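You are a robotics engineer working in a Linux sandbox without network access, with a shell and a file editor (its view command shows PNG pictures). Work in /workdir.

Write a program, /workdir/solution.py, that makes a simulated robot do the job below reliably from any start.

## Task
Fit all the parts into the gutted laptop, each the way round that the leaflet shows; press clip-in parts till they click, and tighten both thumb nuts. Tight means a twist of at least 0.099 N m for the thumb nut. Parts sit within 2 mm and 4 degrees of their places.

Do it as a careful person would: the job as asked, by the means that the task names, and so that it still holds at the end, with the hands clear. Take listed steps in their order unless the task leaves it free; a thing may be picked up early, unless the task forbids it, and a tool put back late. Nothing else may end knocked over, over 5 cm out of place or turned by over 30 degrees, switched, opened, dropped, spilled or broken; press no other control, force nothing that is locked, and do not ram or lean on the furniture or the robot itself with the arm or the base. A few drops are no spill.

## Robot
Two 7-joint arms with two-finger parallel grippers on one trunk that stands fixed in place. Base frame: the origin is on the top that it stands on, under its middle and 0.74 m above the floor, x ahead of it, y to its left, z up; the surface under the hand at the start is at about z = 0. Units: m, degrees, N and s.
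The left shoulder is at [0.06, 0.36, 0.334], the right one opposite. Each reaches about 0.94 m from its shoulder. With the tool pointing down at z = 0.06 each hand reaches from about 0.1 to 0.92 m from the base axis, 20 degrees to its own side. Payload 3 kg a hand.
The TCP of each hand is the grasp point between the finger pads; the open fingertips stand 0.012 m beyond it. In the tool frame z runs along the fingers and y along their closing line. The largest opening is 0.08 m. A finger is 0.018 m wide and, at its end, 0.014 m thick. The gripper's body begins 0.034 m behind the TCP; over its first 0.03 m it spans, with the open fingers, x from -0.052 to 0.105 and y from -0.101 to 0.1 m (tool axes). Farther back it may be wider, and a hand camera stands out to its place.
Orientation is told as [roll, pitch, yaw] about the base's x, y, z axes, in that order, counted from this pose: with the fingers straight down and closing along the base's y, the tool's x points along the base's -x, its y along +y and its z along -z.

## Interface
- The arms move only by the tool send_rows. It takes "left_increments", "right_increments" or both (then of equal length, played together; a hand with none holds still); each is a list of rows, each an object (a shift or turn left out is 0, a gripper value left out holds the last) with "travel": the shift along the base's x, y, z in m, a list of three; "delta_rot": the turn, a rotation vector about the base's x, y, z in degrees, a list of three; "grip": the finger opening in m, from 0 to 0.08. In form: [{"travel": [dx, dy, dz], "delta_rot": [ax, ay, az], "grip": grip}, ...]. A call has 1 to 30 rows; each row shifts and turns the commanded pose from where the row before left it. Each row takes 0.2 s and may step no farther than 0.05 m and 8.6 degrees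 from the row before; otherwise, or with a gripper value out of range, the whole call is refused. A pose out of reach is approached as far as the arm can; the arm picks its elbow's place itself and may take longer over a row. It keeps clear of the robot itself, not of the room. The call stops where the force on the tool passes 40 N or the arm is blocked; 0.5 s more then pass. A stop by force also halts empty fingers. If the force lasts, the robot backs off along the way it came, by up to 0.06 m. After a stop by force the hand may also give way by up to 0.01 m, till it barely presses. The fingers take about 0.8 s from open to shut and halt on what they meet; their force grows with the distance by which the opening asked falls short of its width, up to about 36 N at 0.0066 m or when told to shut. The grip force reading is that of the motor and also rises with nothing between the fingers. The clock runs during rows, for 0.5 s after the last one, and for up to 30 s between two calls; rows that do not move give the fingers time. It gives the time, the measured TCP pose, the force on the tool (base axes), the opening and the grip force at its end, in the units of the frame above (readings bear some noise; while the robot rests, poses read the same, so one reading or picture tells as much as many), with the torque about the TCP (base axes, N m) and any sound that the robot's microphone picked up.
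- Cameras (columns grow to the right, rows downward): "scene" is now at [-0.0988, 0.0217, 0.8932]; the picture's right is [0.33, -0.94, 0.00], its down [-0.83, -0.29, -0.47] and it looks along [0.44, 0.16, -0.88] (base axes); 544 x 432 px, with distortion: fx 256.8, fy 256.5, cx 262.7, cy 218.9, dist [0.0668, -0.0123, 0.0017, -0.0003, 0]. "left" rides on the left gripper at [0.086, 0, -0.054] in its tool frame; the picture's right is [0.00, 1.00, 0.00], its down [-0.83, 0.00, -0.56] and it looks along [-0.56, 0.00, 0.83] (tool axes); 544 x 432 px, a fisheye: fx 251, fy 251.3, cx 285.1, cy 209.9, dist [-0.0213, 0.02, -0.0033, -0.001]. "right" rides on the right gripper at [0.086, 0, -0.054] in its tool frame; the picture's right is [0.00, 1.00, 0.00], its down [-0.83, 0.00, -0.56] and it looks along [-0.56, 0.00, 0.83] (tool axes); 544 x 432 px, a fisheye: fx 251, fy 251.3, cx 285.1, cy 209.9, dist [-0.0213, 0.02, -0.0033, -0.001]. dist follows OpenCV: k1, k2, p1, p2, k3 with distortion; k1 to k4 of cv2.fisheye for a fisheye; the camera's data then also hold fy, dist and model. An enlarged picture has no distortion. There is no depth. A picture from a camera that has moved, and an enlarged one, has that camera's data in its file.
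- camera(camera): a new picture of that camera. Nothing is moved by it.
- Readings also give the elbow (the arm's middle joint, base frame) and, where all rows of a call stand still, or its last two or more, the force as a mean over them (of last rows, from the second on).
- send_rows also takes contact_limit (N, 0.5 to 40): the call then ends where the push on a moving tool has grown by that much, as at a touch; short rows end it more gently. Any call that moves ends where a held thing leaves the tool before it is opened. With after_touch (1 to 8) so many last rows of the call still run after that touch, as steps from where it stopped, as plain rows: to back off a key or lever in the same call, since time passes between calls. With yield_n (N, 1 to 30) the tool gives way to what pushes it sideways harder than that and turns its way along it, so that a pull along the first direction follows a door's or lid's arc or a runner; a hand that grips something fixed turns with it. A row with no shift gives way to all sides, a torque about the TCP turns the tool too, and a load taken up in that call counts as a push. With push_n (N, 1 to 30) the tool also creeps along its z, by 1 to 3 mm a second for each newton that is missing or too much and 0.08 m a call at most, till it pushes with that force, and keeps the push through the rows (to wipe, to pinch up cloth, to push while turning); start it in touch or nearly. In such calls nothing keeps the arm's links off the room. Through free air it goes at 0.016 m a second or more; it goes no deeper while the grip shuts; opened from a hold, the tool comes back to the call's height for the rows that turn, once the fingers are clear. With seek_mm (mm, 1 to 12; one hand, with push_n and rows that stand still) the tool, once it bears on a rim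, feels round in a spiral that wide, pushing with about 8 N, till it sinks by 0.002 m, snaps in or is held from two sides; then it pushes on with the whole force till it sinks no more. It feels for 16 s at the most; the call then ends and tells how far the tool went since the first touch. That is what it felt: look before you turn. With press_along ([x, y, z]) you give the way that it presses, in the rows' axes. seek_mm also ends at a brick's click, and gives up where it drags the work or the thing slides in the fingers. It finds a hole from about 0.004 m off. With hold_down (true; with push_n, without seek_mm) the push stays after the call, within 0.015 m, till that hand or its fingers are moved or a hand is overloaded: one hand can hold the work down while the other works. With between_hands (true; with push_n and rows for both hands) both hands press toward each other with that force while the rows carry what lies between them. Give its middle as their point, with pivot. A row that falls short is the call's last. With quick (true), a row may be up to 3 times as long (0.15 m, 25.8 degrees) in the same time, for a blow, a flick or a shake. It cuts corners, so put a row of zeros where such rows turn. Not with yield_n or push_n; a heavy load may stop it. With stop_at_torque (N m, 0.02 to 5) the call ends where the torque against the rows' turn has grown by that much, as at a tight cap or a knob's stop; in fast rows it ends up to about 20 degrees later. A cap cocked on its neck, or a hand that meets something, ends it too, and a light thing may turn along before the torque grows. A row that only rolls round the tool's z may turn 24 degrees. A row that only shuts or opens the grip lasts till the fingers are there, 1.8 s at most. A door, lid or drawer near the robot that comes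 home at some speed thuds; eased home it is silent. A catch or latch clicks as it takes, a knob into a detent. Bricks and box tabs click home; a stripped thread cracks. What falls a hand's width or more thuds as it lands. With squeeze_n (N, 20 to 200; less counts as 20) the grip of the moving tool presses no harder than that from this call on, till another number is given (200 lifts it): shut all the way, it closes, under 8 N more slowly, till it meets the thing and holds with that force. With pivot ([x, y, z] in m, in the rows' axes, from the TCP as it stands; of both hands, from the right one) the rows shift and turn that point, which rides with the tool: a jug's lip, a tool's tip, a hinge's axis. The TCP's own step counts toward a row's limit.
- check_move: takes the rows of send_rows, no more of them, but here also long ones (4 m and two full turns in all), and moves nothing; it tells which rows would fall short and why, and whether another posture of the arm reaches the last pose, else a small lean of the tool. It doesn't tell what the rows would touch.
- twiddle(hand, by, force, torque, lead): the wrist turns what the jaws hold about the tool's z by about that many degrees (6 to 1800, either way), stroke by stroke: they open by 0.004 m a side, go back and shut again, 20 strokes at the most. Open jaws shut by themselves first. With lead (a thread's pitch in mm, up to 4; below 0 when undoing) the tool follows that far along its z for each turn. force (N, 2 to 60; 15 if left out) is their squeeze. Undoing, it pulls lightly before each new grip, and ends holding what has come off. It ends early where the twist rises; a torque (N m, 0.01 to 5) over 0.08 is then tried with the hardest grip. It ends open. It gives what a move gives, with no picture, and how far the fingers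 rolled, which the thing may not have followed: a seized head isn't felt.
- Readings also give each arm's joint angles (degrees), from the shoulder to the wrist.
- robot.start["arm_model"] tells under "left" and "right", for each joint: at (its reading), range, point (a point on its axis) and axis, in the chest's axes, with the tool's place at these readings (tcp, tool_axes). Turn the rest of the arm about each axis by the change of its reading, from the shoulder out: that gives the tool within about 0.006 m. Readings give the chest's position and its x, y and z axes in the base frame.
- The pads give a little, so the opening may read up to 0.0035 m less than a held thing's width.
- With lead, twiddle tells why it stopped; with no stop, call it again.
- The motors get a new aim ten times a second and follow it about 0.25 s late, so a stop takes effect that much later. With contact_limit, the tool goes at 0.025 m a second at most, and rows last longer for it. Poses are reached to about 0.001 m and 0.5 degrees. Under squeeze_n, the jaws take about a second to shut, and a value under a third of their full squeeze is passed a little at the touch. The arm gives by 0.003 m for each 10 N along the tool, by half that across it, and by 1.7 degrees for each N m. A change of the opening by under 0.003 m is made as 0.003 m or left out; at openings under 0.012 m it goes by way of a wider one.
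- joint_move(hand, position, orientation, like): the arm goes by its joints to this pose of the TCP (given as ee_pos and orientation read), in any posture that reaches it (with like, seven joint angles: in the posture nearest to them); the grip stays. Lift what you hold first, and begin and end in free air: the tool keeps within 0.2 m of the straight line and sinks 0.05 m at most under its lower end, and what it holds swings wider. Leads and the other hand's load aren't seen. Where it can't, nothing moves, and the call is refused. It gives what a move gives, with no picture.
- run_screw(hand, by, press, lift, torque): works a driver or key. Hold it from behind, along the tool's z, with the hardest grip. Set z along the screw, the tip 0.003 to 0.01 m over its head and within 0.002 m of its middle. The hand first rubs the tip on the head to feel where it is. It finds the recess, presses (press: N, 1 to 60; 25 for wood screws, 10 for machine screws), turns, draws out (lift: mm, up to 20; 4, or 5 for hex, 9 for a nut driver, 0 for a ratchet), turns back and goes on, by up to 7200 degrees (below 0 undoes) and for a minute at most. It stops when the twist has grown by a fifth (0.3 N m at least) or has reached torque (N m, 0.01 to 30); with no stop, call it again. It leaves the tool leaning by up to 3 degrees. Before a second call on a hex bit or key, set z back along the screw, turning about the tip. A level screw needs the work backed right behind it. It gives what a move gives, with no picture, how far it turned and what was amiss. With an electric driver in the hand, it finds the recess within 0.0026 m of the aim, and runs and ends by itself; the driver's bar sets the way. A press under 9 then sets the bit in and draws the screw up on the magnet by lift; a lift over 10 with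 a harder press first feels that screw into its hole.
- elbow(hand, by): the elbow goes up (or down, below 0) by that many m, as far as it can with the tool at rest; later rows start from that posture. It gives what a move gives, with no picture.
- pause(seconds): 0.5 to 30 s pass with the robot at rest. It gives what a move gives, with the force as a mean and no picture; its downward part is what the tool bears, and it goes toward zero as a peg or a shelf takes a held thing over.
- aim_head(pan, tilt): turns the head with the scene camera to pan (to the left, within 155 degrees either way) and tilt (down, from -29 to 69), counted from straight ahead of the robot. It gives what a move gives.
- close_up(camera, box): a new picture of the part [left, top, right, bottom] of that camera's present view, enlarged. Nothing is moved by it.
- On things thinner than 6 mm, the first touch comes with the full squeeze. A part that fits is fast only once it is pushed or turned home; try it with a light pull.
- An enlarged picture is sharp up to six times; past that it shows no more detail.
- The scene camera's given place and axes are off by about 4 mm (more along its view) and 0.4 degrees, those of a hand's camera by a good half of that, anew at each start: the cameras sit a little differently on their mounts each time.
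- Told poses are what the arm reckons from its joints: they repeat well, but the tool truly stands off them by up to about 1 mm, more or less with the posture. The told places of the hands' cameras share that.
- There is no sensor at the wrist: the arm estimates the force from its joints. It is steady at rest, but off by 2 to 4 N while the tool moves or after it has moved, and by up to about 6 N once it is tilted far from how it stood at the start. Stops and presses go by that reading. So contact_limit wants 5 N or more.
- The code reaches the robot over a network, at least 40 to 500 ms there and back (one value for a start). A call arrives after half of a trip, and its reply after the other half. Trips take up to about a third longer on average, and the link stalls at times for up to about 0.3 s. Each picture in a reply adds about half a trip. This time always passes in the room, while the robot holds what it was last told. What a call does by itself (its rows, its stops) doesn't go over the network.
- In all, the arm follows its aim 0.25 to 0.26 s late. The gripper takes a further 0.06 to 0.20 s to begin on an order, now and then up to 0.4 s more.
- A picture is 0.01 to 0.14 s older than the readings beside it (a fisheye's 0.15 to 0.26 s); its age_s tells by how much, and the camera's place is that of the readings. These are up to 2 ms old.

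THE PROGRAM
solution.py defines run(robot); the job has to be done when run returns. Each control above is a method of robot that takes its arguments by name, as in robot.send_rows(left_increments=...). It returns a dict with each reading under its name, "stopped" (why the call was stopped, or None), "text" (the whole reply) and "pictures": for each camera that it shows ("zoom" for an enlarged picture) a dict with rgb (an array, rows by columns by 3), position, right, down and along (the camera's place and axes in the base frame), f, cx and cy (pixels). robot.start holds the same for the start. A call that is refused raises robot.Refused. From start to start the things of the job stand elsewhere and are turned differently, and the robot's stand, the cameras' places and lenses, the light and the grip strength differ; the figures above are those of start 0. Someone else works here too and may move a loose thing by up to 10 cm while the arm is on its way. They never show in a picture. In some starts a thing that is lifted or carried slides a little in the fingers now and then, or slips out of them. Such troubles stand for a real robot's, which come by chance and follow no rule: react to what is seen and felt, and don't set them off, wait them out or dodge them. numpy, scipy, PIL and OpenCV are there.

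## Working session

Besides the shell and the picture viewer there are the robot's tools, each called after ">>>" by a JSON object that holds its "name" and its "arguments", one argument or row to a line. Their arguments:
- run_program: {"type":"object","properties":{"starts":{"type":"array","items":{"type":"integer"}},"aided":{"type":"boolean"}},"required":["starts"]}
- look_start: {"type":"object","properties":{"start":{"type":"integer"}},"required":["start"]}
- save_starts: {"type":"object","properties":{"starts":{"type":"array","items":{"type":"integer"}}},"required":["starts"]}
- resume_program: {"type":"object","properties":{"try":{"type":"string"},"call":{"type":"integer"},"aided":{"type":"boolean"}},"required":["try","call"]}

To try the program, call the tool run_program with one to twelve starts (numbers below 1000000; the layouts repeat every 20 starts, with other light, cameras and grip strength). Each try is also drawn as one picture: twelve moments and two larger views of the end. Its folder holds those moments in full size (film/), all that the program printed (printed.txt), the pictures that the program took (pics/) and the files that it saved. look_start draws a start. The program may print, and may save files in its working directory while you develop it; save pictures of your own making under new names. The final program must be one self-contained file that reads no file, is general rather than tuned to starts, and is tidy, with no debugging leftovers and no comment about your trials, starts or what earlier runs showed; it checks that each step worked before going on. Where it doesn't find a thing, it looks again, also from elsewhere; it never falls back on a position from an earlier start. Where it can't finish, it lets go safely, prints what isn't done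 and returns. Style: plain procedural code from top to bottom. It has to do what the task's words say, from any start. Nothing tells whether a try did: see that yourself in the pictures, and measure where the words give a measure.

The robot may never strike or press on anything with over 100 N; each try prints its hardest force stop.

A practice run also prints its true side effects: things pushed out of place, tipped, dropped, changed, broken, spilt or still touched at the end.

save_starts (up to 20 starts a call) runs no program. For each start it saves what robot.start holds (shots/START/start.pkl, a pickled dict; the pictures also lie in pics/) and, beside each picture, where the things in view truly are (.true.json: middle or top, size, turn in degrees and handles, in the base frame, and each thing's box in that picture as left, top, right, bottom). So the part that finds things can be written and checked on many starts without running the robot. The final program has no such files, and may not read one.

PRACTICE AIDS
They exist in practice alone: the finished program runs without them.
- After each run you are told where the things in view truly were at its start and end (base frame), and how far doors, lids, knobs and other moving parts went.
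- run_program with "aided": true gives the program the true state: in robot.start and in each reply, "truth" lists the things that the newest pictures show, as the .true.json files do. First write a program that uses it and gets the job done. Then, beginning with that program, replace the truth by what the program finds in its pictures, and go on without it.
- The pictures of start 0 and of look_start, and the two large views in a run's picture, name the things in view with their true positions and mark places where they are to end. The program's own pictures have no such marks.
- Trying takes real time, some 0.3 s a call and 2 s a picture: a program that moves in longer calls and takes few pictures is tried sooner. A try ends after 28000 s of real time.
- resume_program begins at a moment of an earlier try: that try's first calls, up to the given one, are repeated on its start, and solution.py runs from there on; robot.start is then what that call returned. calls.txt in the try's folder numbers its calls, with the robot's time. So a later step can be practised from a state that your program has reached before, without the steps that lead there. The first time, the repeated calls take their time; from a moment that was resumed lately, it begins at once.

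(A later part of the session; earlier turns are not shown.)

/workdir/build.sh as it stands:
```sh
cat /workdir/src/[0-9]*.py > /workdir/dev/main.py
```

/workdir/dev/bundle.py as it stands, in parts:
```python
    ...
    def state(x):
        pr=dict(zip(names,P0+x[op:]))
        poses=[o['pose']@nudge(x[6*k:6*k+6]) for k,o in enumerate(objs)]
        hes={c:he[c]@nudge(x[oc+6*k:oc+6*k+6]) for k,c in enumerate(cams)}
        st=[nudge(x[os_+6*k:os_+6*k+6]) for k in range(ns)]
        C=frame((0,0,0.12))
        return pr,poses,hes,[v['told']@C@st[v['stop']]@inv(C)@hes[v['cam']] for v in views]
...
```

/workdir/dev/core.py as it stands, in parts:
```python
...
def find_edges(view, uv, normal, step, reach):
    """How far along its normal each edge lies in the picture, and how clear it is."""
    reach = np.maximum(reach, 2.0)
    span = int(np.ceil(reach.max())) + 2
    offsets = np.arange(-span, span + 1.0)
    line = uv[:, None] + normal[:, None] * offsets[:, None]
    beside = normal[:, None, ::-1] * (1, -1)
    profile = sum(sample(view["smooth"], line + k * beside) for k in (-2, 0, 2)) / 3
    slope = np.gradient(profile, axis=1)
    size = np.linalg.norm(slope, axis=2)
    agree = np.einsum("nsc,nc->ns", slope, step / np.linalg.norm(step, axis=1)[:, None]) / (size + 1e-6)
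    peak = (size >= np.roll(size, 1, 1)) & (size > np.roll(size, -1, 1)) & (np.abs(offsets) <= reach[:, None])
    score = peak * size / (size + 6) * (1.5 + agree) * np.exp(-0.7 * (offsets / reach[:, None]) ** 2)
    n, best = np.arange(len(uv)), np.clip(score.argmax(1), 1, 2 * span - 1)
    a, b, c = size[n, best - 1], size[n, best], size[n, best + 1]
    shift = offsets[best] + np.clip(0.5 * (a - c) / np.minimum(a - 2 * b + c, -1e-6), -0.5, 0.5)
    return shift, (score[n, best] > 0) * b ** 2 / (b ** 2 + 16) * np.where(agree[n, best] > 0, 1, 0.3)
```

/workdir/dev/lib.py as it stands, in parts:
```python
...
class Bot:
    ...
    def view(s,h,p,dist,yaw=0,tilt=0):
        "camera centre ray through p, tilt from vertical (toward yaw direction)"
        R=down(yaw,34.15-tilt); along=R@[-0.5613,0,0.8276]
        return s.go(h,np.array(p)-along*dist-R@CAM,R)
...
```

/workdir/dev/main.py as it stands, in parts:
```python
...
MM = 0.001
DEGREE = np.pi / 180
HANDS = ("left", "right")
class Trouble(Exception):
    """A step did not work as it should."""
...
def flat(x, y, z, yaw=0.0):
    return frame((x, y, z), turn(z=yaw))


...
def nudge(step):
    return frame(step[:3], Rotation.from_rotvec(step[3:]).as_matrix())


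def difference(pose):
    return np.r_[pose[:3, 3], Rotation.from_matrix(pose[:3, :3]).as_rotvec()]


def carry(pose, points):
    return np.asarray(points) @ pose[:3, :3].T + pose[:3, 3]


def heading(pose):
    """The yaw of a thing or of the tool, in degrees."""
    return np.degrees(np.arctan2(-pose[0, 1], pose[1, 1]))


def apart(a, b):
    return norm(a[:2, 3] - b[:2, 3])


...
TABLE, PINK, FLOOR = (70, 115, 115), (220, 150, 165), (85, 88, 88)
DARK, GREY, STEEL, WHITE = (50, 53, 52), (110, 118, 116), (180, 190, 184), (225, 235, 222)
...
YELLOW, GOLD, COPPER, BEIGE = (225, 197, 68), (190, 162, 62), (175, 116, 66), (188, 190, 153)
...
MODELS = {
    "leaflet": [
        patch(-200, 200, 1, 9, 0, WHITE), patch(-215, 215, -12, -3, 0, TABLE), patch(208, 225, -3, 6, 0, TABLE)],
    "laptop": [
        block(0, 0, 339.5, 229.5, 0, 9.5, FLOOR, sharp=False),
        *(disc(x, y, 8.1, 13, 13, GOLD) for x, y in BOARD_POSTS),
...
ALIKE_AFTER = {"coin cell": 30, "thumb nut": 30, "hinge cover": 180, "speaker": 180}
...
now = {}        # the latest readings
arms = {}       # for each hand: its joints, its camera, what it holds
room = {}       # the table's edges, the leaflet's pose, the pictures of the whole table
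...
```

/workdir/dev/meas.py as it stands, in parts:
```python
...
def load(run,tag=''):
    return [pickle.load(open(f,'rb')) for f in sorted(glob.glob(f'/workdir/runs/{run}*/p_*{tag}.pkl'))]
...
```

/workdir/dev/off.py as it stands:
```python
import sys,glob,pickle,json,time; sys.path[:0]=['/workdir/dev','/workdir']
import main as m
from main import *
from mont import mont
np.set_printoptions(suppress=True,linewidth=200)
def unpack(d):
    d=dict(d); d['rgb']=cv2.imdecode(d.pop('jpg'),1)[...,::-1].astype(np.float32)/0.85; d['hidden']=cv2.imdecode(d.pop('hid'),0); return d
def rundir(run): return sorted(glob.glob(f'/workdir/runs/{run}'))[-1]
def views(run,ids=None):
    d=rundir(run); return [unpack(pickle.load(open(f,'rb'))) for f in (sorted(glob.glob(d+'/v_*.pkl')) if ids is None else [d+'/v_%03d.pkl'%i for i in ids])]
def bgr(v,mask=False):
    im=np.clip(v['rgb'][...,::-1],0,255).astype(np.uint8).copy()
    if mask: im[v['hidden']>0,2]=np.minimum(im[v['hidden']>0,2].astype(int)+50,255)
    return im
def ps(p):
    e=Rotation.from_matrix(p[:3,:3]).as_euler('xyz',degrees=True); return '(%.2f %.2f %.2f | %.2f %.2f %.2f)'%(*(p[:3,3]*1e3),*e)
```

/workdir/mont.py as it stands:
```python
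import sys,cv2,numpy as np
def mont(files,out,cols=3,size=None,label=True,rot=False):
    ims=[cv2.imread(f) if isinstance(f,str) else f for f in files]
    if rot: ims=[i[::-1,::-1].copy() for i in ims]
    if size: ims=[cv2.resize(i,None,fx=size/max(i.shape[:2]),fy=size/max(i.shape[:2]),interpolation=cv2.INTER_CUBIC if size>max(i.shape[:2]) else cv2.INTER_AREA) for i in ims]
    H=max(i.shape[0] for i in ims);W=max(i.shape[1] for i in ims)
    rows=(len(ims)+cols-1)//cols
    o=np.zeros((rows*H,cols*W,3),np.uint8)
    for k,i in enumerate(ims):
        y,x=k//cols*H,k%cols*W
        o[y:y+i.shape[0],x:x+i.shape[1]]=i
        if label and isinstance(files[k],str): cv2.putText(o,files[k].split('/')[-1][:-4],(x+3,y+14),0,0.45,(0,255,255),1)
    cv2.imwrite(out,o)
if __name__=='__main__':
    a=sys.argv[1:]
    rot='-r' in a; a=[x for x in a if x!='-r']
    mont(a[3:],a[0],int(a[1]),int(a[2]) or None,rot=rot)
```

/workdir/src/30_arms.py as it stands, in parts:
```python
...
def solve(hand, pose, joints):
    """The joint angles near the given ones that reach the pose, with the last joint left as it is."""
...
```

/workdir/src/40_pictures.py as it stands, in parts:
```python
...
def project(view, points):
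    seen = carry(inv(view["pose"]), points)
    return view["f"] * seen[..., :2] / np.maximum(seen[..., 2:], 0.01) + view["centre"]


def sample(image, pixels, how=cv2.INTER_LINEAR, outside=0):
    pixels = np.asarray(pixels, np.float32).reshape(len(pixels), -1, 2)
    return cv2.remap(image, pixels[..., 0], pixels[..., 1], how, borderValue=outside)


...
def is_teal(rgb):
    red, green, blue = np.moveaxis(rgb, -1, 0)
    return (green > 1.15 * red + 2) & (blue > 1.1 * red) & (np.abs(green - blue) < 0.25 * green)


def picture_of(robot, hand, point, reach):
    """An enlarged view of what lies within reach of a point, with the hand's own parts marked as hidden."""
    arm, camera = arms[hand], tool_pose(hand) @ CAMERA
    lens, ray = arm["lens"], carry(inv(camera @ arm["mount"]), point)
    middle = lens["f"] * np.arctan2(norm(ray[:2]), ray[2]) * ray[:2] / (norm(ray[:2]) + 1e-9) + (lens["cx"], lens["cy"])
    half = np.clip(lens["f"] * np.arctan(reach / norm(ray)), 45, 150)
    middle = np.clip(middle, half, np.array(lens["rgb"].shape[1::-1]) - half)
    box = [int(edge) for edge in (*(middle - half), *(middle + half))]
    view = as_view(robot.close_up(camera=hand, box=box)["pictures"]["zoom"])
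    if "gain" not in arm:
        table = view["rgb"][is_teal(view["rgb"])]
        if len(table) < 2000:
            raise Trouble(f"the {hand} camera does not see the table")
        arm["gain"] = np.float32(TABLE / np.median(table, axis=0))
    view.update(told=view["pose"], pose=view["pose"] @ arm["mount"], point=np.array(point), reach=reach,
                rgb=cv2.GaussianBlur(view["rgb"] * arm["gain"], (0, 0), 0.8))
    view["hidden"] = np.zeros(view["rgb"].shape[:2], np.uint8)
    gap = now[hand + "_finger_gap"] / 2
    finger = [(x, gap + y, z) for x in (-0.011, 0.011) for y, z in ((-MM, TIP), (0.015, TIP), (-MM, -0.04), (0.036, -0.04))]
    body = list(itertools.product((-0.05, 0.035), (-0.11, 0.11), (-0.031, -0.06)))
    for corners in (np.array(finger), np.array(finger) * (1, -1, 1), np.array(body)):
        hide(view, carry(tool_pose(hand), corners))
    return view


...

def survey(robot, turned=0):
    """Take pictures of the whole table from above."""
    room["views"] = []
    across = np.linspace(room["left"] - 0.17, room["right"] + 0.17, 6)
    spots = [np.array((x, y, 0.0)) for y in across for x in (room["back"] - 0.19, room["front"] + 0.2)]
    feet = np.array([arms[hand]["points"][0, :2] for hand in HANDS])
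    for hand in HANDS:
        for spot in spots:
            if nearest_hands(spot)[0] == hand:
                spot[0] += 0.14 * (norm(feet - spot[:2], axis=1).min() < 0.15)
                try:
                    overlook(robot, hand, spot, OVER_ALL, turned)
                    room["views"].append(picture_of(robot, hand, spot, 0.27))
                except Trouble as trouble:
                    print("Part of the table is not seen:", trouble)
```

>>> {"name": "run_program", "arguments": {
  "starts": [11,12,13,14,15,16,17,18,19]
}}

```text
start 11: the program ran to its end; ended at 66 s after 45 calls; force stops 0; side effects: none; picture: runs/018_start11/film.png
truly, at the start (base frame, m): gutted laptop middle [0.335, 0.31, 0.009], turned -90.0 degrees; main board middle [0.202, 0.652, 0.018], turned 3.0 degrees; heat sink middle [0.423, 0.573, 0.009], turned -83.0 degrees; cooling fan middle [0.449, 0.794, 0.005], turned 94.0 degrees; port board middle [0.096, 0.172, 0.005], turned -97.0 degrees; laptop speaker middle [0.593, -0.04, 0.005], turned 76.0 degrees; laptop speaker middle [0.385, -0.147, 0.005], turned 75.0 degrees; processor middle [0.247, -0.039, 0.015], turned -87.0 degrees; ram module middle [0.237, 0.034, 0.016], turned -87.0 degrees; ram module middle [0.299, 0.038, 0.016], turned -87.0 degrees; solid state stick middle [0.307, -0.06, 0.016], turned -87.0 degrees; wifi card middle [0.251, -0.099, 0.016], turned -87.0 degrees; coin cell middle [0.307, -0.132, 0.016], turned -87.0 degrees; thumb nut middle [0.19, 0.289, 0.005], turned 145.0 degrees; charging jack middle [0.45, 0.04, 0.006], turned 113.0 degrees; hinge cover middle [0.622, 0.086, 0.005], turned 177.0 degrees
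truly, at the end (base frame, m): gutted laptop middle [0.335, 0.31, 0.009], turned -90.0 degrees; main board middle [0.202, 0.652, 0.018], turned 3.0 degrees; heat sink middle [0.423, 0.573, 0.009], turned -83.0 degrees; cooling fan middle [0.449, 0.794, 0.005], turned 94.0 degrees; port board middle [0.096, 0.172, 0.005], turned -97.0 degrees; laptop speaker middle [0.593, -0.04, 0.005], turned 76.0 degrees; laptop speaker middle [0.385, -0.147, 0.005], turned 75.0 degrees; processor middle [0.247, -0.039, 0.015], turned -87.0 degrees; ram module middle [0.237, 0.034, 0.016], turned -87.0 degrees; ram module middle [0.299, 0.038, 0.016], turned -87.0 degrees; solid state stick middle [0.307, -0.06, 0.016], turned -87.0 degrees; wifi card middle [0.251, -0.099, 0.016], turned -87.0 degrees; thumb nut middle [0.19, 0.289, 0.005], turned 145.0 degrees; charging jack middle [0.45, 0.04, 0.006], turned 113.0 degrees; hinge cover middle [0.622, 0.086, 0.005], turned 177.0 degrees; hinge cover middle [0.379, -0.056, 0.005], turned 58.0 degrees

start 12: the program ran to its end; ended at 60 s after 46 calls; force stops 0; side effects: none; picture: runs/018_start12/film.png
truly, at the start (base frame, m): gutted laptop middle [0.346, 0.073, 0.009], turned -92.0 degrees; main board middle [0.367, 0.551, 0.015], turned -81.0 degrees; heat sink middle [0.405, 0.342, 0.009], turned -90.0 degrees; cooling fan middle [0.407, 0.461, 0.005], turned -86.0 degrees; port board middle [0.376, -0.249, 0.005], turned -109.0 degrees; laptop speaker middle [0.631, -0.024, 0.005], turned 178.0 degrees; laptop speaker middle [0.517, -0.058, 0.005], turned 101.0 degrees; processor middle [0.244, -0.274, 0.015], turned -91.0 degrees; ram module middle [0.239, -0.2, 0.016], turned -91.0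 degrees; ram module middle [0.301, -0.201, 0.016], turned -91.0 degrees; solid state stick middle [0.301, -0.299, 0.016], turned -91.0 degrees; wifi card middle [0.242, -0.334, 0.016], turned -91.0 degrees; coin cell middle [0.295, -0.371, 0.016], turned -91.0 degrees; thumb nut middle [0.516, 0.0, 0.005], turned -167.0 degrees; charging jack middle [0.178, -0.274, 0.006], turned -15.0 degrees; hinge cover middle [0.294, -0.444, 0.005], turned 147.0 degrees
truly, at the end (base frame, m): gutted laptop middle [0.346, 0.073, 0.009], turned -92.0 degrees; main board middle [0.367, 0.551, 0.015], turned -81.0 degrees; heat sink middle [0.405, 0.342, 0.009], turned -90.0 degrees; cooling fan middle [0.407, 0.461, 0.005], turned -86.0 degrees; port board middle [0.376, -0.249, 0.005], turned -109.0 degrees; laptop speaker middle [0.631, -0.024, 0.005], turned 178.0 degrees; laptop speaker middle [0.517, -0.058, 0.005], turned 101.0 degrees; processor middle [0.244, -0.274, 0.015], turned -91.0 degrees; ram module middle [0.239, -0.2, 0.016], turned -91.0 degrees; ram module middle [0.301, -0.201, 0.016], turned -91.0 degrees; solid state stick middle [0.301, -0.299, 0.016], turned -91.0 degrees; wifi card middle [0.242, -0.334, 0.016], turned -91.0 degrees; coin cell middle [0.295, -0.371, 0.016], turned -91.0 degrees; thumb nut middle [0.516, 0.0, 0.005], turned -167.0 degrees; charging jack middle [0.178, -0.274, 0.006], turned -15.0 degrees; hinge cover middle [0.294, -0.444, 0.005], turned 147.0 degrees
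Part of the table is not seen: the left arm could not swing over: it found no way there; nothing moved

start 13: the program ran to its end; ended at 60 s after 44 calls; force stops 0; side effects: none; picture: runs/018_start13/film.png
truly, at the start (base frame, m): gutted laptop middle [0.285, 0.26, 0.009], turned -90.0 degrees; main board middle [0.124, 0.599, 0.016], turned 142.0 degrees; heat sink middle [0.354, 0.567, 0.009], turned -100.0 degrees; cooling fan middle [0.348, 0.776, 0.005], turned 142.0 degrees; port board middle [0.4, -0.081, 0.005], turned -16.0 degrees; laptop speaker middle [0.45, 0.033, 0.005], turned -60.0 degrees; laptop speaker middle [0.556, -0.127, 0.005], turned -150.0 degrees; processor middle [0.245, -0.059, 0.015], turned -86.0 degrees; ram module middle [0.234, 0.014, 0.016], turned -86.0 degrees; ram module middle [0.296, 0.019, 0.016], turned -86.0 degrees; solid state stick middle [0.305, -0.079, 0.016], turned -86.0 degrees; wifi card middle [0.25, -0.119, 0.016], turned -86.0 degrees; coin cell middle [0.306, -0.151, 0.016], turned -86.0 degrees; thumb nut middle [0.058, -0.123, 0.005], turned -68.0 degrees; charging jack middle [-0.034, 0.077, 0.006], turned 153.0 degrees; hinge cover middle [0.43, 0.247, 0.005], turned 71.0 degrees
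truly, at the end (base frame, m): gutted laptop middle [0.285, 0.26, 0.009], turned -90.0 degrees; heat sink middle [0.354, 0.567, 0.009], turned -100.0 degrees; cooling fan middle [0.348, 0.776, 0.005], turned 142.0 degrees; port board middle [0.4, -0.081, 0.005], turned -16.0 degrees; laptop speaker middle [0.45, 0.033, 0.005], turned -60.0 degrees; laptop speaker middle [0.556, -0.127, 0.005], turned -150.0 degrees; processor middle [0.245, -0.059, 0.015], turned -86.0 degrees; ram module middle [0.234, 0.014, 0.016], turned -86.0 degrees; ram module middle [0.296, 0.019, 0.016], turned -86.0 degrees; solid state stick middle [0.305, -0.079, 0.016], turned -86.0 degrees; wifi card middle [0.25, -0.119, 0.016], turned -86.0 degrees; thumb nut middle [0.058, -0.123, 0.005], turned -68.0 degrees; thumb nut middle [0.088, 0.093, 0.005], turned -49.0 degrees; charging jack middle [-0.034, 0.077, 0.006], turned 153.0 degrees; hinge cover middle [0.43, 0.247, 0.005], turned 71.0 degrees; hinge cover middle [0.136, -0.062, 0.005], turned -23.0 degrees

start 14: the program ran to its end; ended at 60 s after 46 calls; force stops 0; side effects: none; picture: runs/018_start14/film.png
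truly, at the start (base frame, m): gutted laptop middle [0.324, 0.324, 0.009], turned -89.0 degrees; main board middle [0.234, 0.754, 0.018], turned 76.0 degrees; heat sink middle [0.431, 0.594, 0.009], turned -105.0 degrees; cooling fan middle [0.427, 0.819, 0.005], turned 167.0 degrees; port board middle [0.407, -0.003, 0.005], turned -126.0 degrees; laptop speaker middle [0.512, -0.089, 0.005], turned -3.0 degrees; laptop speaker middle [0.427, 0.086, 0.005], turned 86.0 degrees; processor middle [0.249, -0.012, 0.015], turned -90.0 degrees; ram module middle [0.243, 0.062, 0.016], turned -90.0 degrees; ram module middle [0.305, 0.062, 0.016], turned -90.0 degrees; solid state stick middle [0.307, -0.036, 0.016], turned -90.0 degrees; wifi card middle [0.249, -0.072, 0.016], turned -90.0 degrees; coin cell middle [0.303, -0.108, 0.016], turned -90.0 degrees; thumb nut middle [0.554, 0.235, 0.005], turned -85.0 degrees; charging jack middle [0.691, 0.17, 0.006], turned -122.0 degrees; hinge cover middle [0.08, -0.087, 0.005], turned -159.0 degrees
truly, at the end (base frame, m): gutted laptop middle [0.324, 0.324, 0.009], turned -89.0 degrees; main board middle [0.234, 0.754, 0.018], turned 76.0 degrees; heat sink middle [0.431, 0.594, 0.009], turned -105.0 degrees; cooling fan middle [0.427, 0.819, 0.005], turned 167.0 degrees; port board middle [0.407, -0.003, 0.005], turned -126.0 degrees; laptop speaker middle [0.512, -0.089, 0.005], turned -3.0 degrees; laptop speaker middle [0.427, 0.086, 0.005], turned 86.0 degrees; processor middle [0.249, -0.012, 0.015], turned -90.0 degrees; ram module middle [0.243, 0.062, 0.016], turned -90.0 degrees; ram module middle [0.305, 0.062, 0.016], turned -90.0 degrees; solid state stick middle [0.307, -0.036, 0.016], turned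 -90.0 degrees; wifi card middle [0.249, -0.072, 0.016], turned -90.0 degrees; coin cell middle [0.303, -0.108, 0.016], turned -90.0 degrees; thumb nut middle [0.138, 0.253, 0.005], turned -72.0 degrees; thumb nut middle [0.554, 0.235, 0.005], turned -85.0 degrees; charging jack middle [0.691, 0.17, 0.006], turned -122.0 degrees

start 15: the program ran to its end; ended at 65 s after 42 calls; force stops 0; side effects: none; picture: runs/018_start15/film.png
truly, at the start (base frame, m): gutted laptop middle [0.282, 0.206, 0.009], turned -91.0 degrees; main board middle [0.275, 0.706, 0.015], turned 146.0 degrees; heat sink middle [0.331, 0.481, 0.009], turned -95.0 degrees; cooling fan middle [0.378, 0.694, 0.005], turned 7.0 degrees; port board middle [0.303, -0.131, 0.005], turned -106.0 degrees; laptop speaker middle [0.463, -0.188, 0.005], turned -49.0 degrees; laptop speaker middle [0.337, -0.037, 0.005], turned 159.0 degrees; processor middle [0.147, -0.118, 0.015], turned -92.0 degrees; ram module middle [0.144, -0.044, 0.016], turned -92.0 degrees; ram module middle [0.206, -0.045, 0.016], turned -92.0 degrees; solid state stick middle [0.205, -0.143, 0.016], turned -92.0 degrees; wifi card middle [0.146, -0.178, 0.016], turned -92.0 degrees; coin cell middle [0.199, -0.215, 0.016], turned -92.0 degrees; thumb nut middle [0.512, -0.096, 0.005], turned -5.0 degrees; charging jack middle [-0.062, 0.09, 0.006], turned 42.0 degrees; hinge cover middle [0.403, -0.151, 0.005], turned 105.0 degrees
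truly, at the end (base frame, m): gutted laptop middle [0.282, 0.206, 0.009], turned -91.0 degrees; heat sink middle [0.331, 0.481, 0.009], turned -95.0 degrees; cooling fan middle [0.378, 0.694, 0.005], turned 7.0 degrees; port board middle [0.303, -0.131, 0.005], turned -106.0 degrees; laptop speaker middle [0.463, -0.188, 0.005], turned -49.0 degrees; laptop speaker middle [0.337, -0.037, 0.005], turned 159.0 degrees; processor middle [0.147, -0.118, 0.015], turned -92.0 degrees; ram module middle [0.144, -0.044, 0.016], turned -92.0 degrees; ram module middle [0.206, -0.045, 0.016], turned -92.0 degrees; solid state stick middle [0.205, -0.143, 0.016], turned -92.0 degrees; wifi card middle [0.146, -0.178, 0.016], turned -92.0 degrees; coin cell middle [0.199, -0.215, 0.016], turned -92.0 degrees; thumb nut middle [0.512, -0.096, 0.005], turned -5.0 degrees; charging jack middle [-0.062, 0.09, 0.006], turned 42.0 degrees; hinge cover middle [0.403, -0.151, 0.005], turned 105.0 degrees; hinge cover middle [0.29, -0.267, 0.005], turned -138.0 degrees

start 16: the program ran to its end; ended at 67 s after 44 calls; force stops 0; side effects: none; picture: runs/018_start16/film.png
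truly, at the start (base frame, m): gutted laptop middle [0.281, 0.275, 0.009], turned -90.0 degrees; heat sink middle [0.375, 0.536, 0.009], turned -98.0 degrees; cooling fan middle [0.392, 0.67, 0.005], turned -107.0 degrees; port board middle [0.574, 0.107, 0.005], turned 119.0 degrees; laptop speaker middle [0.357, -0.143, 0.005], turned 106.0 degrees; laptop speaker middle [0.331, -0.246, 0.005], turned 89.0 degrees; processor middle [0.23, -0.036, 0.015], turned -91.0 degrees; ram module middle [0.225, 0.038, 0.016], turned -91.0 degrees; ram module middle [0.287, 0.036, 0.016], turned -91.0 degrees; solid state stick middle [0.287, -0.062, 0.016], turned -91.0 degrees; wifi card middle [0.228, -0.096, 0.016], turned -91.0 degrees; coin cell middle [0.281, -0.133, 0.016], turned -91.0 degrees; thumb nut middle [0.389, 0.012, 0.005], turned -90.0 degrees; charging jack middle [0.373, -0.084, 0.006], turned 120.0 degrees; hinge cover middle [0.162, -0.021, 0.005], turned 67.0 degrees; hinge cover middle [0.469, 0.042, 0.005], turned -140.0 degrees
truly, at the end (base frame, m): gutted laptop middle [0.281, 0.275, 0.009], turned -90.0 degrees; heat sink middle [0.375, 0.536, 0.009], turned -98.0 degrees; cooling fan middle [0.392, 0.67, 0.005], turned -107.0 degrees; port board middle [0.574, 0.107, 0.005], turned 119.0 degrees; laptop speaker middle [0.357, -0.143, 0.005], turned 106.0 degrees; laptop speaker middle [0.331, -0.246, 0.005], turned 89.0 degrees; processor middle [0.23, -0.036, 0.015], turned -91.0 degrees; ram module middle [0.225, 0.038, 0.016], turned -91.0 degrees; ram module middle [0.287, 0.036, 0.016], turned -91.0 degrees; solid state stick middle [0.287, -0.062, 0.016], turned -91.0 degrees; wifi card middle [0.228, -0.096, 0.016], turned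 -91.0 degrees; thumb nut middle [0.389, 0.012, 0.005], turned -90.0 degrees; hinge cover middle [0.162, -0.021, 0.005], turned 67.0 degrees; hinge cover middle [0.469, 0.042, 0.005], turned -140.0 degrees; slim hard disk middle [0.483, -0.173, 0.004], turned -12.0 degrees; flat battery pack middle [0.519, 0.203, 0.005], turned -1.0 degrees

start 17: the program ran to its end; ended at 62 s after 46 calls; force stops 0; side effects: none; picture: runs/018_start17/film.png
truly, at the start (base frame, m): gutted laptop middle [0.325, 0.42, 0.009], turned -90.0 degrees; main board middle [0.207, 0.735, 0.018], turned -158.0 degrees; heat sink middle [0.438, 0.689, 0.009], turned -106.0 degrees; cooling fan middle [0.403, 0.876, 0.005], turned 6.0 degrees; port board middle [0.052, 0.166, 0.005], turned -114.0 degrees; laptop speaker middle [0.486, 0.099, 0.005], turned -89.0 degrees; laptop speaker middle [0.138, 0.267, 0.005], turned 4.0 degrees; processor middle [0.249, 0.088, 0.015], turned -90.0 degrees; ram module middle [0.243, 0.162, 0.016], turned -90.0 degrees; ram module middle [0.305, 0.162, 0.016], turned -90.0 degrees; solid state stick middle [0.307, 0.064, 0.016], turned -90.0 degrees; wifi card middle [0.249, 0.028, 0.016], turned -90.0 degrees; coin cell middle [0.303, -0.008, 0.016], turned -90.0 degrees; thumb nut middle [0.506, 0.046, 0.005], turned -42.0 degrees; thumb nut middle [0.539, 0.193, 0.005], turned -80.0 degrees; charging jack middle [0.467, 0.199, 0.006], turned -108.0 degrees
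truly, at the end (base frame, m): gutted laptop middle [0.325, 0.42, 0.009], turned -90.0 degrees; main board middle [0.207, 0.735, 0.018], turned -158.0 degrees; heat sink middle [0.438, 0.689, 0.009], turned -106.0 degrees; cooling fan middle [0.403, 0.876, 0.005], turned 6.0 degrees; port board middle [0.052, 0.166, 0.005], turned -114.0 degrees; laptop speaker middle [0.486, 0.099, 0.005], turned -89.0 degrees; laptop speaker middle [0.138, 0.267, 0.005], turned 4.0 degrees; processor middle [0.249, 0.088, 0.015], turned -90.0 degrees; ram module middle [0.243, 0.162, 0.016], turned -90.0 degrees; ram module middle [0.305, 0.162, 0.016], turned -90.0 degrees; solid state stick middle [0.307, 0.064, 0.016], turned -90.0 degrees; wifi card middle [0.249, 0.028, 0.016], turned -90.0 degrees; coin cell middle [0.303, -0.008, 0.016], turned -90.0 degrees; thumb nut middle [0.506, 0.046, 0.005], turned -42.0 degrees; thumb nut middle [0.539, 0.193, 0.005], turned -80.0 degrees; charging jack middle [0.467, 0.199, 0.006], turned -108.0 degrees

start 18: the program ran to its end; ended at 62 s after 43 calls; force stops 0; side effects: none; picture: runs/018_start18/film.png
truly, at the start (base frame, m): gutted laptop middle [0.285, 0.26, 0.009], turned -90.0 degrees; main board middle [0.263, 0.683, 0.019], turned 176.0 degrees; heat sink middle [0.357, 0.537, 0.009], turned -95.0 degrees; cooling fan middle [0.355, 0.683, 0.005], turned -144.0 degrees; port board middle [0.328, 0.034, 0.005], turned -119.0 degrees; laptop speaker middle [0.566, 0.005, 0.005], turned 147.0 degrees; laptop speaker middle [0.114, -0.101, 0.005], turned 88.0 degrees; processor middle [0.201, -0.054, 0.015], turned -89.0 degrees; ram module middle [0.194, 0.02, 0.016], turned -89.0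 degrees; ram module middle [0.256, 0.021, 0.016], turned -89.0 degrees; solid state stick middle [0.259, -0.077, 0.016], turned -89.0 degrees; wifi card middle [0.201, -0.114, 0.016], turned -89.0 degrees; coin cell middle [0.256, -0.149, 0.016], turned -89.0 degrees; thumb nut middle [0.336, -0.214, 0.005], turned 76.0 degrees; thumb nut middle [0.381, -0.139, 0.005], turned -61.0 degrees; charging jack middle [0.457, -0.193, 0.006], turned 25.0 degrees
truly, at the end (base frame, m): gutted laptop middle [0.285, 0.26, 0.009], turned -90.0 degrees; main board middle [0.263, 0.683, 0.019], turned 176.0 degrees; heat sink middle [0.357, 0.537, 0.009], turned -95.0 degrees; cooling fan middle [0.355, 0.683, 0.005], turned -144.0 degrees; port board middle [0.328, 0.034, 0.005], turned -119.0 degrees; laptop speaker middle [0.566, 0.005, 0.005], turned 147.0 degrees; laptop speaker middle [0.114, -0.101, 0.005], turned 88.0 degrees; processor middle [0.201, -0.054, 0.015], turned -89.0 degrees; ram module middle [0.194, 0.02, 0.016], turned -89.0 degrees; ram module middle [0.256, 0.021, 0.016], turned -89.0 degrees; solid state stick middle [0.259, -0.077, 0.016], turned -89.0 degrees; wifi card middle [0.201, -0.114, 0.016], turned -89.0 degrees; coin cell middle [0.256, -0.149, 0.016], turned -89.0 degrees; thumb nut middle [0.381, -0.139, 0.005], turned -61.0 degrees; charging jack middle [0.457, -0.193, 0.006], turned 25.0 degrees; hinge cover middle [0.258, -0.229, 0.005], turned 133.0 degrees

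start 19: the program ran to its end; ended at 69 s after 45 calls; force stops 0; side effects: none; picture: runs/018_start19/film.png
truly, at the start (base frame, m): gutted laptop middle [0.317, 0.313, 0.009], turned -87.0 degrees; main board middle [0.369, 0.779, 0.016], turned -81.0 degrees; heat sink middle [0.41, 0.585, 0.009], turned -90.0 degrees; cooling fan middle [0.379, 0.709, 0.005], turned -85.0 degrees; port board middle [0.523, -0.006, 0.005], turned 98.0 degrees; laptop speaker middle [0.448, -0.124, 0.005], turned 98.0 degrees; laptop speaker middle [0.652, 0.039, 0.005], turned 109.0 degrees; processor middle [0.249, -0.012, 0.015], turned -90.0 degrees; ram module middle [0.243, 0.062, 0.016], turned -90.0 degrees; ram module middle [0.305, 0.062, 0.016], turned -90.0 degrees; solid state stick middle [0.307, -0.036, 0.016], turned -90.0 degrees; wifi card middle [0.249, -0.072, 0.016], turned -90.0 degrees; coin cell middle [0.303, -0.108, 0.016], turned -90.0 degrees; thumb nut middle [0.593, 0.147, 0.005], turned 99.0 degrees; thumb nut middle [0.48, 0.418, 0.005], turned 172.0 degrees; charging jack middle [0.46, -0.045, 0.006], turned -100.0 degrees
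truly, at the end (base frame, m): gutted laptop middle [0.317, 0.313, 0.009], turned -87.0 degrees; main board middle [0.369, 0.779, 0.016], turned -81.0 degrees; heat sink middle [0.41, 0.585, 0.009], turned -90.0 degrees; cooling fan middle [0.379, 0.709, 0.005], turned -85.0 degrees; port board middle [0.523, -0.006, 0.005], turned 98.0 degrees; laptop speaker middle [0.448, -0.124, 0.005], turned 98.0 degrees; laptop speaker middle [0.652, 0.039, 0.005], turned 109.0 degrees; processor middle [0.249, -0.012, 0.015], turned -90.0 degrees; ram module middle [0.243, 0.062, 0.016], turned -90.0 degrees; ram module middle [0.305, 0.062, 0.016], turned -90.0 degrees; solid state stick middle [0.307, -0.036, 0.016], turned -90.0 degrees; wifi card middle [0.249, -0.072, 0.016], turned -90.0 degrees; coin cell middle [0.303, -0.108, 0.016], turned -90.0 degrees; thumb nut middle [0.593, 0.147, 0.005], turned 99.0 degrees; thumb nut middle [0.48, 0.418, 0.005], turned 172.0 degrees; charging jack middle [0.46, -0.045, 0.006], turned -100.0 degrees
```

```bash
cd /workdir; grep -B2 -A2 REFUSED runs/018_start12/log.txt | cut -c1-420; grep -h joint_move runs/01[678]*/log.txt | awk '{print $5}' | sort -n | tail -8 | tr '\n' ' '
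python - <<'E'
p='src/40_pictures.py'; s=open(p).read()
a=s.index('    if "gain" not in arm:'); b=s.index('    view["hidden"] = np.zeros')
s=s[:a]+'''    view.update(told=view["pose"], pose=view["pose"] @ arm["mount"], hand=hand, point=np.array(point), maps={},
                rgb=cv2.GaussianBlur(view["rgb"], (0, 0), 0.8))
'''+s[b:]
s=s.replace('''                    print("Part of the table is not seen:", trouble)
''','''                    print("Part of the table is not seen:", trouble)
        balance(hand)
''').replace('''def survey(''','''def balance(hand):
    """Scale the camera's colours so that the table has its own."""
    table = [view["rgb"][is_teal(view["rgb"])] for view in room["views"] if view["hand"] == hand]
    if not sum(len(pixels) for pixels in table):
        raise Trouble(f"the {hand} camera does not see the table")
    arms[hand]["gain"] = np.float32(TABLE / np.median(np.vstack(table), axis=0))


def survey(''')
open(p,'w').write(s)
E
cat > src/50_finding.py <<'E'
# ---------------------------------------------------------------- finding a thing in a picture

def radius(model):
    return max(norm(shape["rim"], axis=1).max() for shape in model)


def paint(model, to_pixels, size):
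    """The model's colour and height in each pixel, drawn slice by slice from the bottom up."""
    colour, height, slices = np.full((*size, 3), TABLE, np.uint8), np.full(size, -1.0, np.float32), []
    for k, shape in enumerate(model):
        levels = np.linspace(shape["low"], shape["high"], int(np.ceil((shape["high"] - shape["low"]) / (0.4 * MM))) + 1)
        rims = to_pixels(np.concatenate(np.broadcast_arrays(shape["rim"], levels[:, None, None]), axis=2)[..., :3])
        rims = np.clip(rims * 16, -2 ** 20, 2 ** 20).astype(np.int32)
        if rims.max((0, 1)).min() > 0 and (rims.min((0, 1)) < (16 * size[1], 16 * size[0])).all():
            side = [0.55 * c for c in shape["colour"]]
            slices += [(z, k, rim, shape["colour"] if z == levels[-1] else side) for z, rim in zip(levels, rims)]
    for z, _, rim, tone in sorted(slices, key=lambda s: s[:2]):
        cv2.fillPoly(colour, [rim], tone, cv2.LINE_8, 4)
        cv2.fillPoly(height, [rim], float(z), cv2.LINE_8, 4)
    return colour, height


def hue_and_light(rgb):
    light = rgb.mean(-1) + 30
    return (rgb[..., 0] - rgb[..., 1]) / light, (rgb[..., 2] - rgb[..., 1]) / light, np.log(light)


def likeness(view, colour):
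    """How much each pixel looks like the colour, in shade or under glare, from 0 to 1."""
    if colour not in view["maps"]:
        seen, best = hue_and_light(view["rgb"][::2, ::2] * arms[view["hand"]]["gain"]), 0
        for glare, share in ((0, 1.0), (35, 0.85), (85, 0.6)):
            a, b, light = hue_and_light(np.float32(colour) + glare)
            off = ((seen[0] - a) ** 2 + (seen[1] - b) ** 2) / (0.05 + 0.22 * np.hypot(a, b)) ** 2
            lighter = np.minimum(seen[2] - light, 0 if colour in (STEEL, WHITE, YELLOW, GOLD) else 9)
            best = np.maximum(best, share * np.exp(-0.5 * (off + (lighter / 0.3) ** 2)))
        view["maps"][colour] = np.float32(best)
    return view["maps"][colour]


def stencils(model, pixel):
    """For each colour of the model, and for the ground about it, where it lies when seen from above."""
    half = int(radius(model) / pixel) + 5
    fine = 3 * (2 * half + 1)
    colour, height = paint(model, lambda p: 3 * p[..., :2] / pixel + (fine - 1) / 2, (fine, fine))
    masks = {tone: (colour == tone).all(2) & (height >= 0) for tone in {shape["colour"] for shape in model}}
    if TABLE not in masks:
        away = cv2.distanceTransform(np.uint8(height < 0), cv2.DIST_L2, 3)
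        masks["ground"] = (away > 3) & (away < 12)
    masks = {tone: cv2.resize(np.float32(mask), None, fx=1 / 3, fy=1 / 3, interpolation=cv2.INTER_AREA) ** 2
             for tone, mask in masks.items()}
    return {tone: mask for tone, mask in masks.items() if mask.sum() > 1}, np.median(height[height >= 0])


def search(kind, view, near, reach, turns=180, fineness=14):
    """The poses within reach of one, at its level, where the picture's colours suit the thing: (score, pose)."""
    model = MODELS[kind]
    pixel = np.clip(radius(model) / fineness, 0.5 * MM, 60 * MM / fineness)
    masks, top = stencils(model, pixel)
    half = len(next(iter(masks.values()))) // 2
    steps = np.arange(-int(reach / pixel) - half - 1, int(reach / pixel) + half + 2) * pixel
    x, y = np.meshgrid(steps + near[0, 3], steps + near[1, 3])
    pixels = project(view, np.dstack([x, y, 0 * x + near[2, 3] + top]))
    open_view = sample(1 - view["hidden"], pixels, cv2.INTER_NEAREST)
    blur, maps = 0.25 * pixel * view["f"] / norm(view["pose"][:3, 3] - near[:3, 3]), {}
    for tone in masks:
        image = likeness(view, tone) if tone != "ground" else np.maximum.reduce(
            [likeness(view, TABLE), likeness(view, PINK), 0.6 * likeness(view, DARK) * (near[2, 3] > 5 * MM),
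             0.35 - 0.35 * likeness(view, model[0]["colour"])])
        maps[tone] = np.where(open_view, sample(cv2.GaussianBlur(image, (0, 0), blur), pixels / 2), np.float32(0.2))
    turns = min(turns, ALIKE_AFTER.get(kind, 360) / 2) * (ALIKE_AFTER.get(kind, 360) > 90)
    yaws = heading(near) + np.linspace(-turns, turns, 2 * int(turns * DEGREE * radius(model) / pixel / 2.2) + 1)
    weights = {tone: min(1, mask.sum() / 12) for tone, mask in masks.items()}
    scores = []
    for yaw in yaws:
        spin, total = cv2.getRotationMatrix2D((half, half), -yaw, 1), 0
        for tone, mask in masks.items():
            share = cv2.matchTemplate(maps[tone], cv2.warpAffine(mask, spin, mask.shape) / mask.sum(), cv2.TM_CCORR)
            total = total + weights[tone] * np.log(np.maximum(share, 0) + 0.02)
        scores.append(np.exp(total / sum(weights.values())))
    best, which = np.max(scores, axis=0), np.argmax(scores, axis=0)
    rows, cols = np.nonzero((best >= cv2.dilate(best, np.ones((half, half), np.uint8))) & (best > 0.25))
    found = [(best[r, c], flat(x[0, c + half], y[r + half, 0], near[2, 3], yaws[which[r, c]])) for r, c in zip(rows, cols)]
    return sorted(found, key=lambda f: -f[0])


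def edge_points(model):
    """Points on the upper and lower rims, the way each rim runs there, and whether it is a lower one."""
    found, spacing = [], np.clip(radius(model) / 60, 0.6 * MM, 1.2 * MM)
    for shape in model:
        if shape["sharp"]:
            side = np.roll(shape["rim"], -1, 0) - shape["rim"]
            length = norm(side, axis=1)
            ends = np.cumsum(length)
            count = max(12, int(ends[-1] / spacing))
            along = (np.arange(count) + 0.5) * ends[-1] / count
            k = np.searchsorted(ends, along)
            way = side[k] / length[k, None]
            xy = shape["rim"][k] + side[k] - way * (ends[k] - along)[:, None]
            for lower, z in enumerate([shape["high"]] + [shape["low"]] * int(shape["high"] - shape["low"] > 0.7 * MM)):
                found.append(np.c_[xy, np.full(count, z), way, np.zeros(count), np.full(count, lower)])
    return np.vstack(found)


def visible_edges(model, edges, pose, view):
    """The edge points that the view should show, the picture's normal at each, and the step in colour across it."""
    colour, height = paint(model, lambda p: project(view, carry(pose, p)), view["hidden"].shape)
    points, way, lower = edges[:, :3], edges[:, 3:6], edges[:, 6] > 0
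    pixels = project(view, carry(pose, points))
    run = project(view, carry(pose, points + 0.1 * MM * way)) - pixels
    normal = run[:, ::-1] * (1, -1) / (norm(run, axis=1)[:, None] + 1e-9)
    eye = carry(inv(pose), view["pose"][:3, 3]) - points
    sides = pixels[:, None] + normal[:, None] * np.array([[-2.0], [2.0]])
    step = np.diff(sample(colour, sides, cv2.INTER_NEAREST).astype(float), axis=1)[:, 0]
    seen = (pixels > 5).all(1) & (pixels < np.array(height.shape[::-1]) - 6).all(1) & (np.abs(step).sum(1) > 8)
    seen &= ~lower | (way[:, 1] * eye[:, 0] - way[:, 0] * eye[:, 1] > 0.05 * eye[:, 2])
    seen &= carry(inv(view["pose"]) @ pose, points)[:, 2] > 0.03
    seen &= sample(height, sides, cv2.INTER_NEAREST).min(1) < points[:, 2] + 0.25 * MM
    seen &= sample(view["hidden"], pixels, cv2.INTER_NEAREST)[:, 0] == 0
    return points[seen], normal[seen], step[seen], view["f"] / norm(eye[seen], axis=1)


def find_edges(view, pixels, normal, step, reach):
    """Where along its normal each edge lies in the picture, and how clear it is."""
    reach = np.maximum(reach, 2.0)[:, None]
    span = int(reach.max()) + 3
    offsets = np.arange(-span, span + 1.0)
    line = pixels[:, None] + normal[:, None] * offsets[:, None]
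    slope = np.gradient(sum(sample(view["rgb"], line + k * normal[:, None, ::-1] * (1, -1)) for k in (-2, 0, 2)) / 3, axis=1)
    size = norm(slope, axis=2)
    agree = np.einsum("nsc,nc->ns", slope, step / norm(step, axis=1)[:, None]) / (size + 1e-6)
    peak = (size >= np.roll(size, 1, 1)) & (size > np.roll(size, -1, 1)) & (np.abs(offsets) <= reach)
    score = peak * size / (size + 6) * (1.5 + agree) * np.exp(-0.7 * (offsets / reach) ** 2)
    each, best = np.arange(len(pixels)), np.clip(score.argmax(1), 1, 2 * span - 1)
    a, b, c = (size[each, best + k] for k in (-1, 0, 1))
    shift = offsets[best] + np.clip(0.5 * (a - c) / np.minimum(a - 2 * b + c, -1e-6), -0.5, 0.5)
    clear = (score[each, best] > 0) * b ** 2 / (b ** 2 + 16) * np.where(agree[each, best] > 0, 1, 0.3)
    return pixels + normal * shift[:, None], clear


def fit(model, guess, spread, view, reach):
    """Move the model from a guess until its edges lie on the picture's: (pose, covariance, share of edges found)."""
    edges, pose, firmness = edge_points(model), guess, inv(spread)
    for turn_number in range(9):
        if turn_number % 3 == 0:
            points, normal, step, scale = visible_edges(model, edges, pose, view)
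            if len(points) < 15:
                return guess, spread, 0.0
        span = np.maximum(max(0.4 * MM, reach * 0.68 ** turn_number), 2 / scale)
        target, clear = find_edges(view, project(view, carry(pose, points)), normal, step, span * scale)
        trust = clear * min(1, 25 / len(points)) / ((0.1 * MM) ** 2 + (0.4 / scale) ** 2)
        for _ in range(3):
            in_camera = inv(view["pose"]) @ pose
            seen = carry(in_camera, points)
            miss = ((project(view, carry(pose, points)) - target) * normal).sum(1) / scale
            pull = np.c_[normal, -(normal * seen[:, :2]).sum(1) / seen[:, 2]] @ in_camera[:3, :3]
            slope = np.c_[pull, np.cross(points, pull)] * (view["f"] / seen[:, 2] / scale)[:, None]
            weight = trust / (1 + (miss / (0.45 * span)) ** 2) ** 2
            total = slope.T @ (slope * weight[:, None]) + firmness
            pose = pose @ nudge(-np.linalg.solve(total, slope.T @ (weight * miss) + firmness @ difference(inv(guess) @ pose)))
    contrast = np.minimum(norm(step, axis=1), 60)
    return pose, inv(total), np.average(clear * (np.abs(miss) < np.maximum(0.25 * MM, 1 / scale)), weights=contrast)


E
sh build.sh
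cat >> dev/off.py <<'E'
NAMES={'gutted laptop':'laptop','laptop speaker':'speaker','slim hard disk':'hard disk','flat battery pack':'battery'}
def truth(k):
    out=[]
    for f in glob.glob(f'/workdir/shots/{k}/pics/*.true.json'):
        for t in json.load(open(f))['things']:
            n=NAMES.get(t['name'],t['name']); p=flat(*t['centre'][:2],t['foot_top_z'][0],t['yaw'])
            if n=='heat sink': p=p@flat(.0505,-.008,0)
            if not any(a==n and apart(b,p)<0.003 for a,b in out): out.append((n,p))
    return out
def setup(run,ids=None):
    r,a,n=pickle.load(open(rundir(run)+'/state.pkl','rb')); room.clear(); room.update(r); arms.update(a); now.update(n)
    room['views']=V=views(run,ids)
    for v in V: v['maps']={}
    return V
def overlay(model,pose,v,col=(255,0,255),im=None):
    pts=visible_edges(model,edge_points(model),pose,v)[0]; im=bgr(v,1) if im is None else im
    for p in project(v,carry(pose,pts)): cv2.circle(im,tuple((p*16).astype(int)),8,col,-1,cv2.LINE_AA,4)
    return im
CARDS=('processor','solid state stick','wifi card','ram module','coin cell')
COUNT={'ram module':2,'speaker':2,'hinge cover':2,'thumb nut':2}
E
cat > dev/t_det.py <<'E'
from off import *
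cv2.setNumThreads(1)
for k in map(int,sys.argv[1:]):
    V=setup(f'01[678]_start{k}'); [balance(h) for h in HANDS]; T=truth(k); t0=time.time(); line=[]; res={}
    for kind in MODELS:
        lev=.014 if kind in CARDS else .005 if kind=='main board' else 0; F=[]; t1=time.time()
        for i,v in enumerate(V):
            big=kind in('laptop','leaflet')
            F+=[(s,p,i) for s,p in search(kind,v,flat(*v['point'][:2],lev,-90),0.25,25 if big else 180) if room['front']<p[0,3]<room['back'] and room['right']<p[1,3]<room['left']]
        F.sort(key=lambda f:-f[0]); G=[]
        for f in F:
            if all(apart(f[1],g[1])>max(0.02,radius(MODELS[kind])*0.6) for g in G): G.append(f)
        n=COUNT.get(kind,1); res[kind]=G[:n+3]; tt=[p for a,p in T if a==kind]; bad=''
        for p in tt:
            j=[i for i,g in enumerate(G) if apart(g[1],p)<0.02]; per=ALIKE_AFTER.get(kind,360)
            if not j or j[0]>=n: bad+=' MISS%s'%j[:1]
            elif per>90 and abs((heading(G[j[0]][1])-heading(p)+per/2)%per-per/2)>15: bad+=' YAW'
        line.append('%s %s%s'%(kind.split()[-1 if kind in('main board','coin cell','heat sink','cooling fan','thumb nut','charging jack','hard disk') else 0][:5],'/'.join('%d'%(g[0]*100) for g in G[:n+1]),bad))
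    pickle.dump(res,open(f'/tmp/det{k}.pkl','wb')); print(k,'%ds'%(time.time()-t0),'; '.join(line),flush=True)
E
cd dev; python t_det.py 0 9 & cd /workdir/dev; python t_det.py 1 13; wait
```

```text
  11     6 picture 0 left [0.526 0.494 0.   ] 0.27
  12     6 joint_move left  0.0 t 15.7 [0.3131, 0.546, 0.3599] [-0.2, -0.1, 22.3] F [0.6, -0.5, -1.2] gap 0.0801 gf 0.0  
  13     6 joint_move REFUSED it found no way there; nothing moved {'hand': 'left', 'position': [0.15135064208529544, 0.5003387147200766, 0.36], 'orientation': [3.1805546814635168e-15, -1.2722218725854067e-14, 29.18097714456589], 'like': [-56.95463161773823, -81.1245775212286, -0.0019084003602840725, 168.08986944698773, -0.0026218645181826836, 93.02879849951276, -27.776380159560688]}
  14     7 joint_move left  0.0 t 17.3 [0.4595, 0.4269, 0.36] [0.1, -0.1, 2.6] F [-1.4, 0.6, -1.2] gap 0.0801 gf 0.1  
  15     7 joint_move left  1.0 t 19.0 [0.5387, 0.2106, 0.3601] [0.2, 0.0, -17.1] F [-1.0, 1.0, -0.6] gap 0.0801 gf 0.0  
10.0 10.0 11.0 11.0 16.0 16.0 17.0 21.0 1 29s leafl 71/50; lapto 43/30; board 53/32; proce 44/36; solid 49/40; wifi 33/28; ram 39/33/31; cell 67/63 MISS[18]; fan 70/39; port 49/44; sink 63/38; nut 39/38/37 MISS[] MISS[]; hinge 78/77/58; jack 56/41; disk 70/60; batte 68/56; speak 60/60/44
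0 30s leafl 76/63; lapto 44/36; board 46/30; proce 38/36; solid 56/41; wifi 28/28; ram 49/31/28; cell 69/68 MISS[52]; fan 71/44; port 43/43; sink 66/43; nut 37/37/36 MISS[]; hinge 77/76/62; jack 65/41; disk 70/65; batte 65/59; speak 59/58/44
9 28s leafl 66/50; lapto 46/30; board 45/29; proce 42/37; solid 56/41; wifi 28/27 MISS[]; ram 43/29/28 MISS[5]; cell 67/66 MISS[4]; fan 71/43; port 51/44; sink 68/40; nut 33/33/33 MISS[] MISS[]; hinge 80/79/63; jack 69/40; disk 69/65; batte 67/60; speak 65/63/42
13 29s leafl 73/46; lapto 39/34; board 48/32; proce 54/32; solid 42/41 MISS[1]; wifi 39/28; ram 44/40/27; cell 65/64 MISS[41]; fan 70/39; port 42/42 MISS[24]; sink 65/44; nut 35/34/31 MISS[]; hinge 70/68/60; jack 61/39; disk 69/64; batte 58/55; speak 59/53/42
```

```bash
cd /workdir/dev; cat > t_show.py <<'E'
from off import *
k=int(sys.argv[1]); V=setup(f'01[678]_start{k}'); [balance(h) for h in HANDS]; res=pickle.load(open(f'/tmp/det{k}.pkl','rb')); ims=[]
def crop(v,p,kind,s,n=110):
    r=radius(MODELS[kind])*1.5+.004; g=np.linspace(-r,r,n); x,y=np.meshgrid(g,-g)
    im=sample(v['rgb']*arms[v['hand']]['gain'],project(v,carry(p,np.dstack([x,y,0*x+.004]))))
    im=np.clip(im[...,::-1],0,255).astype(np.uint8).copy(); cv2.putText(im,'%s %d'%(kind[:5],s*100),(2,11),0,0.4,(0,255,255),1); return im
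for kind,G in res.items():
    c=[crop(V[i],p,kind,s) for s,p,i in G[:4]]; ims+=c+[np.zeros((110,110,3),np.uint8)]*(4-len(c))
mont(ims,'../pics/a.png',12)
E
python t_show.py 0
```

```text
(no output)
```

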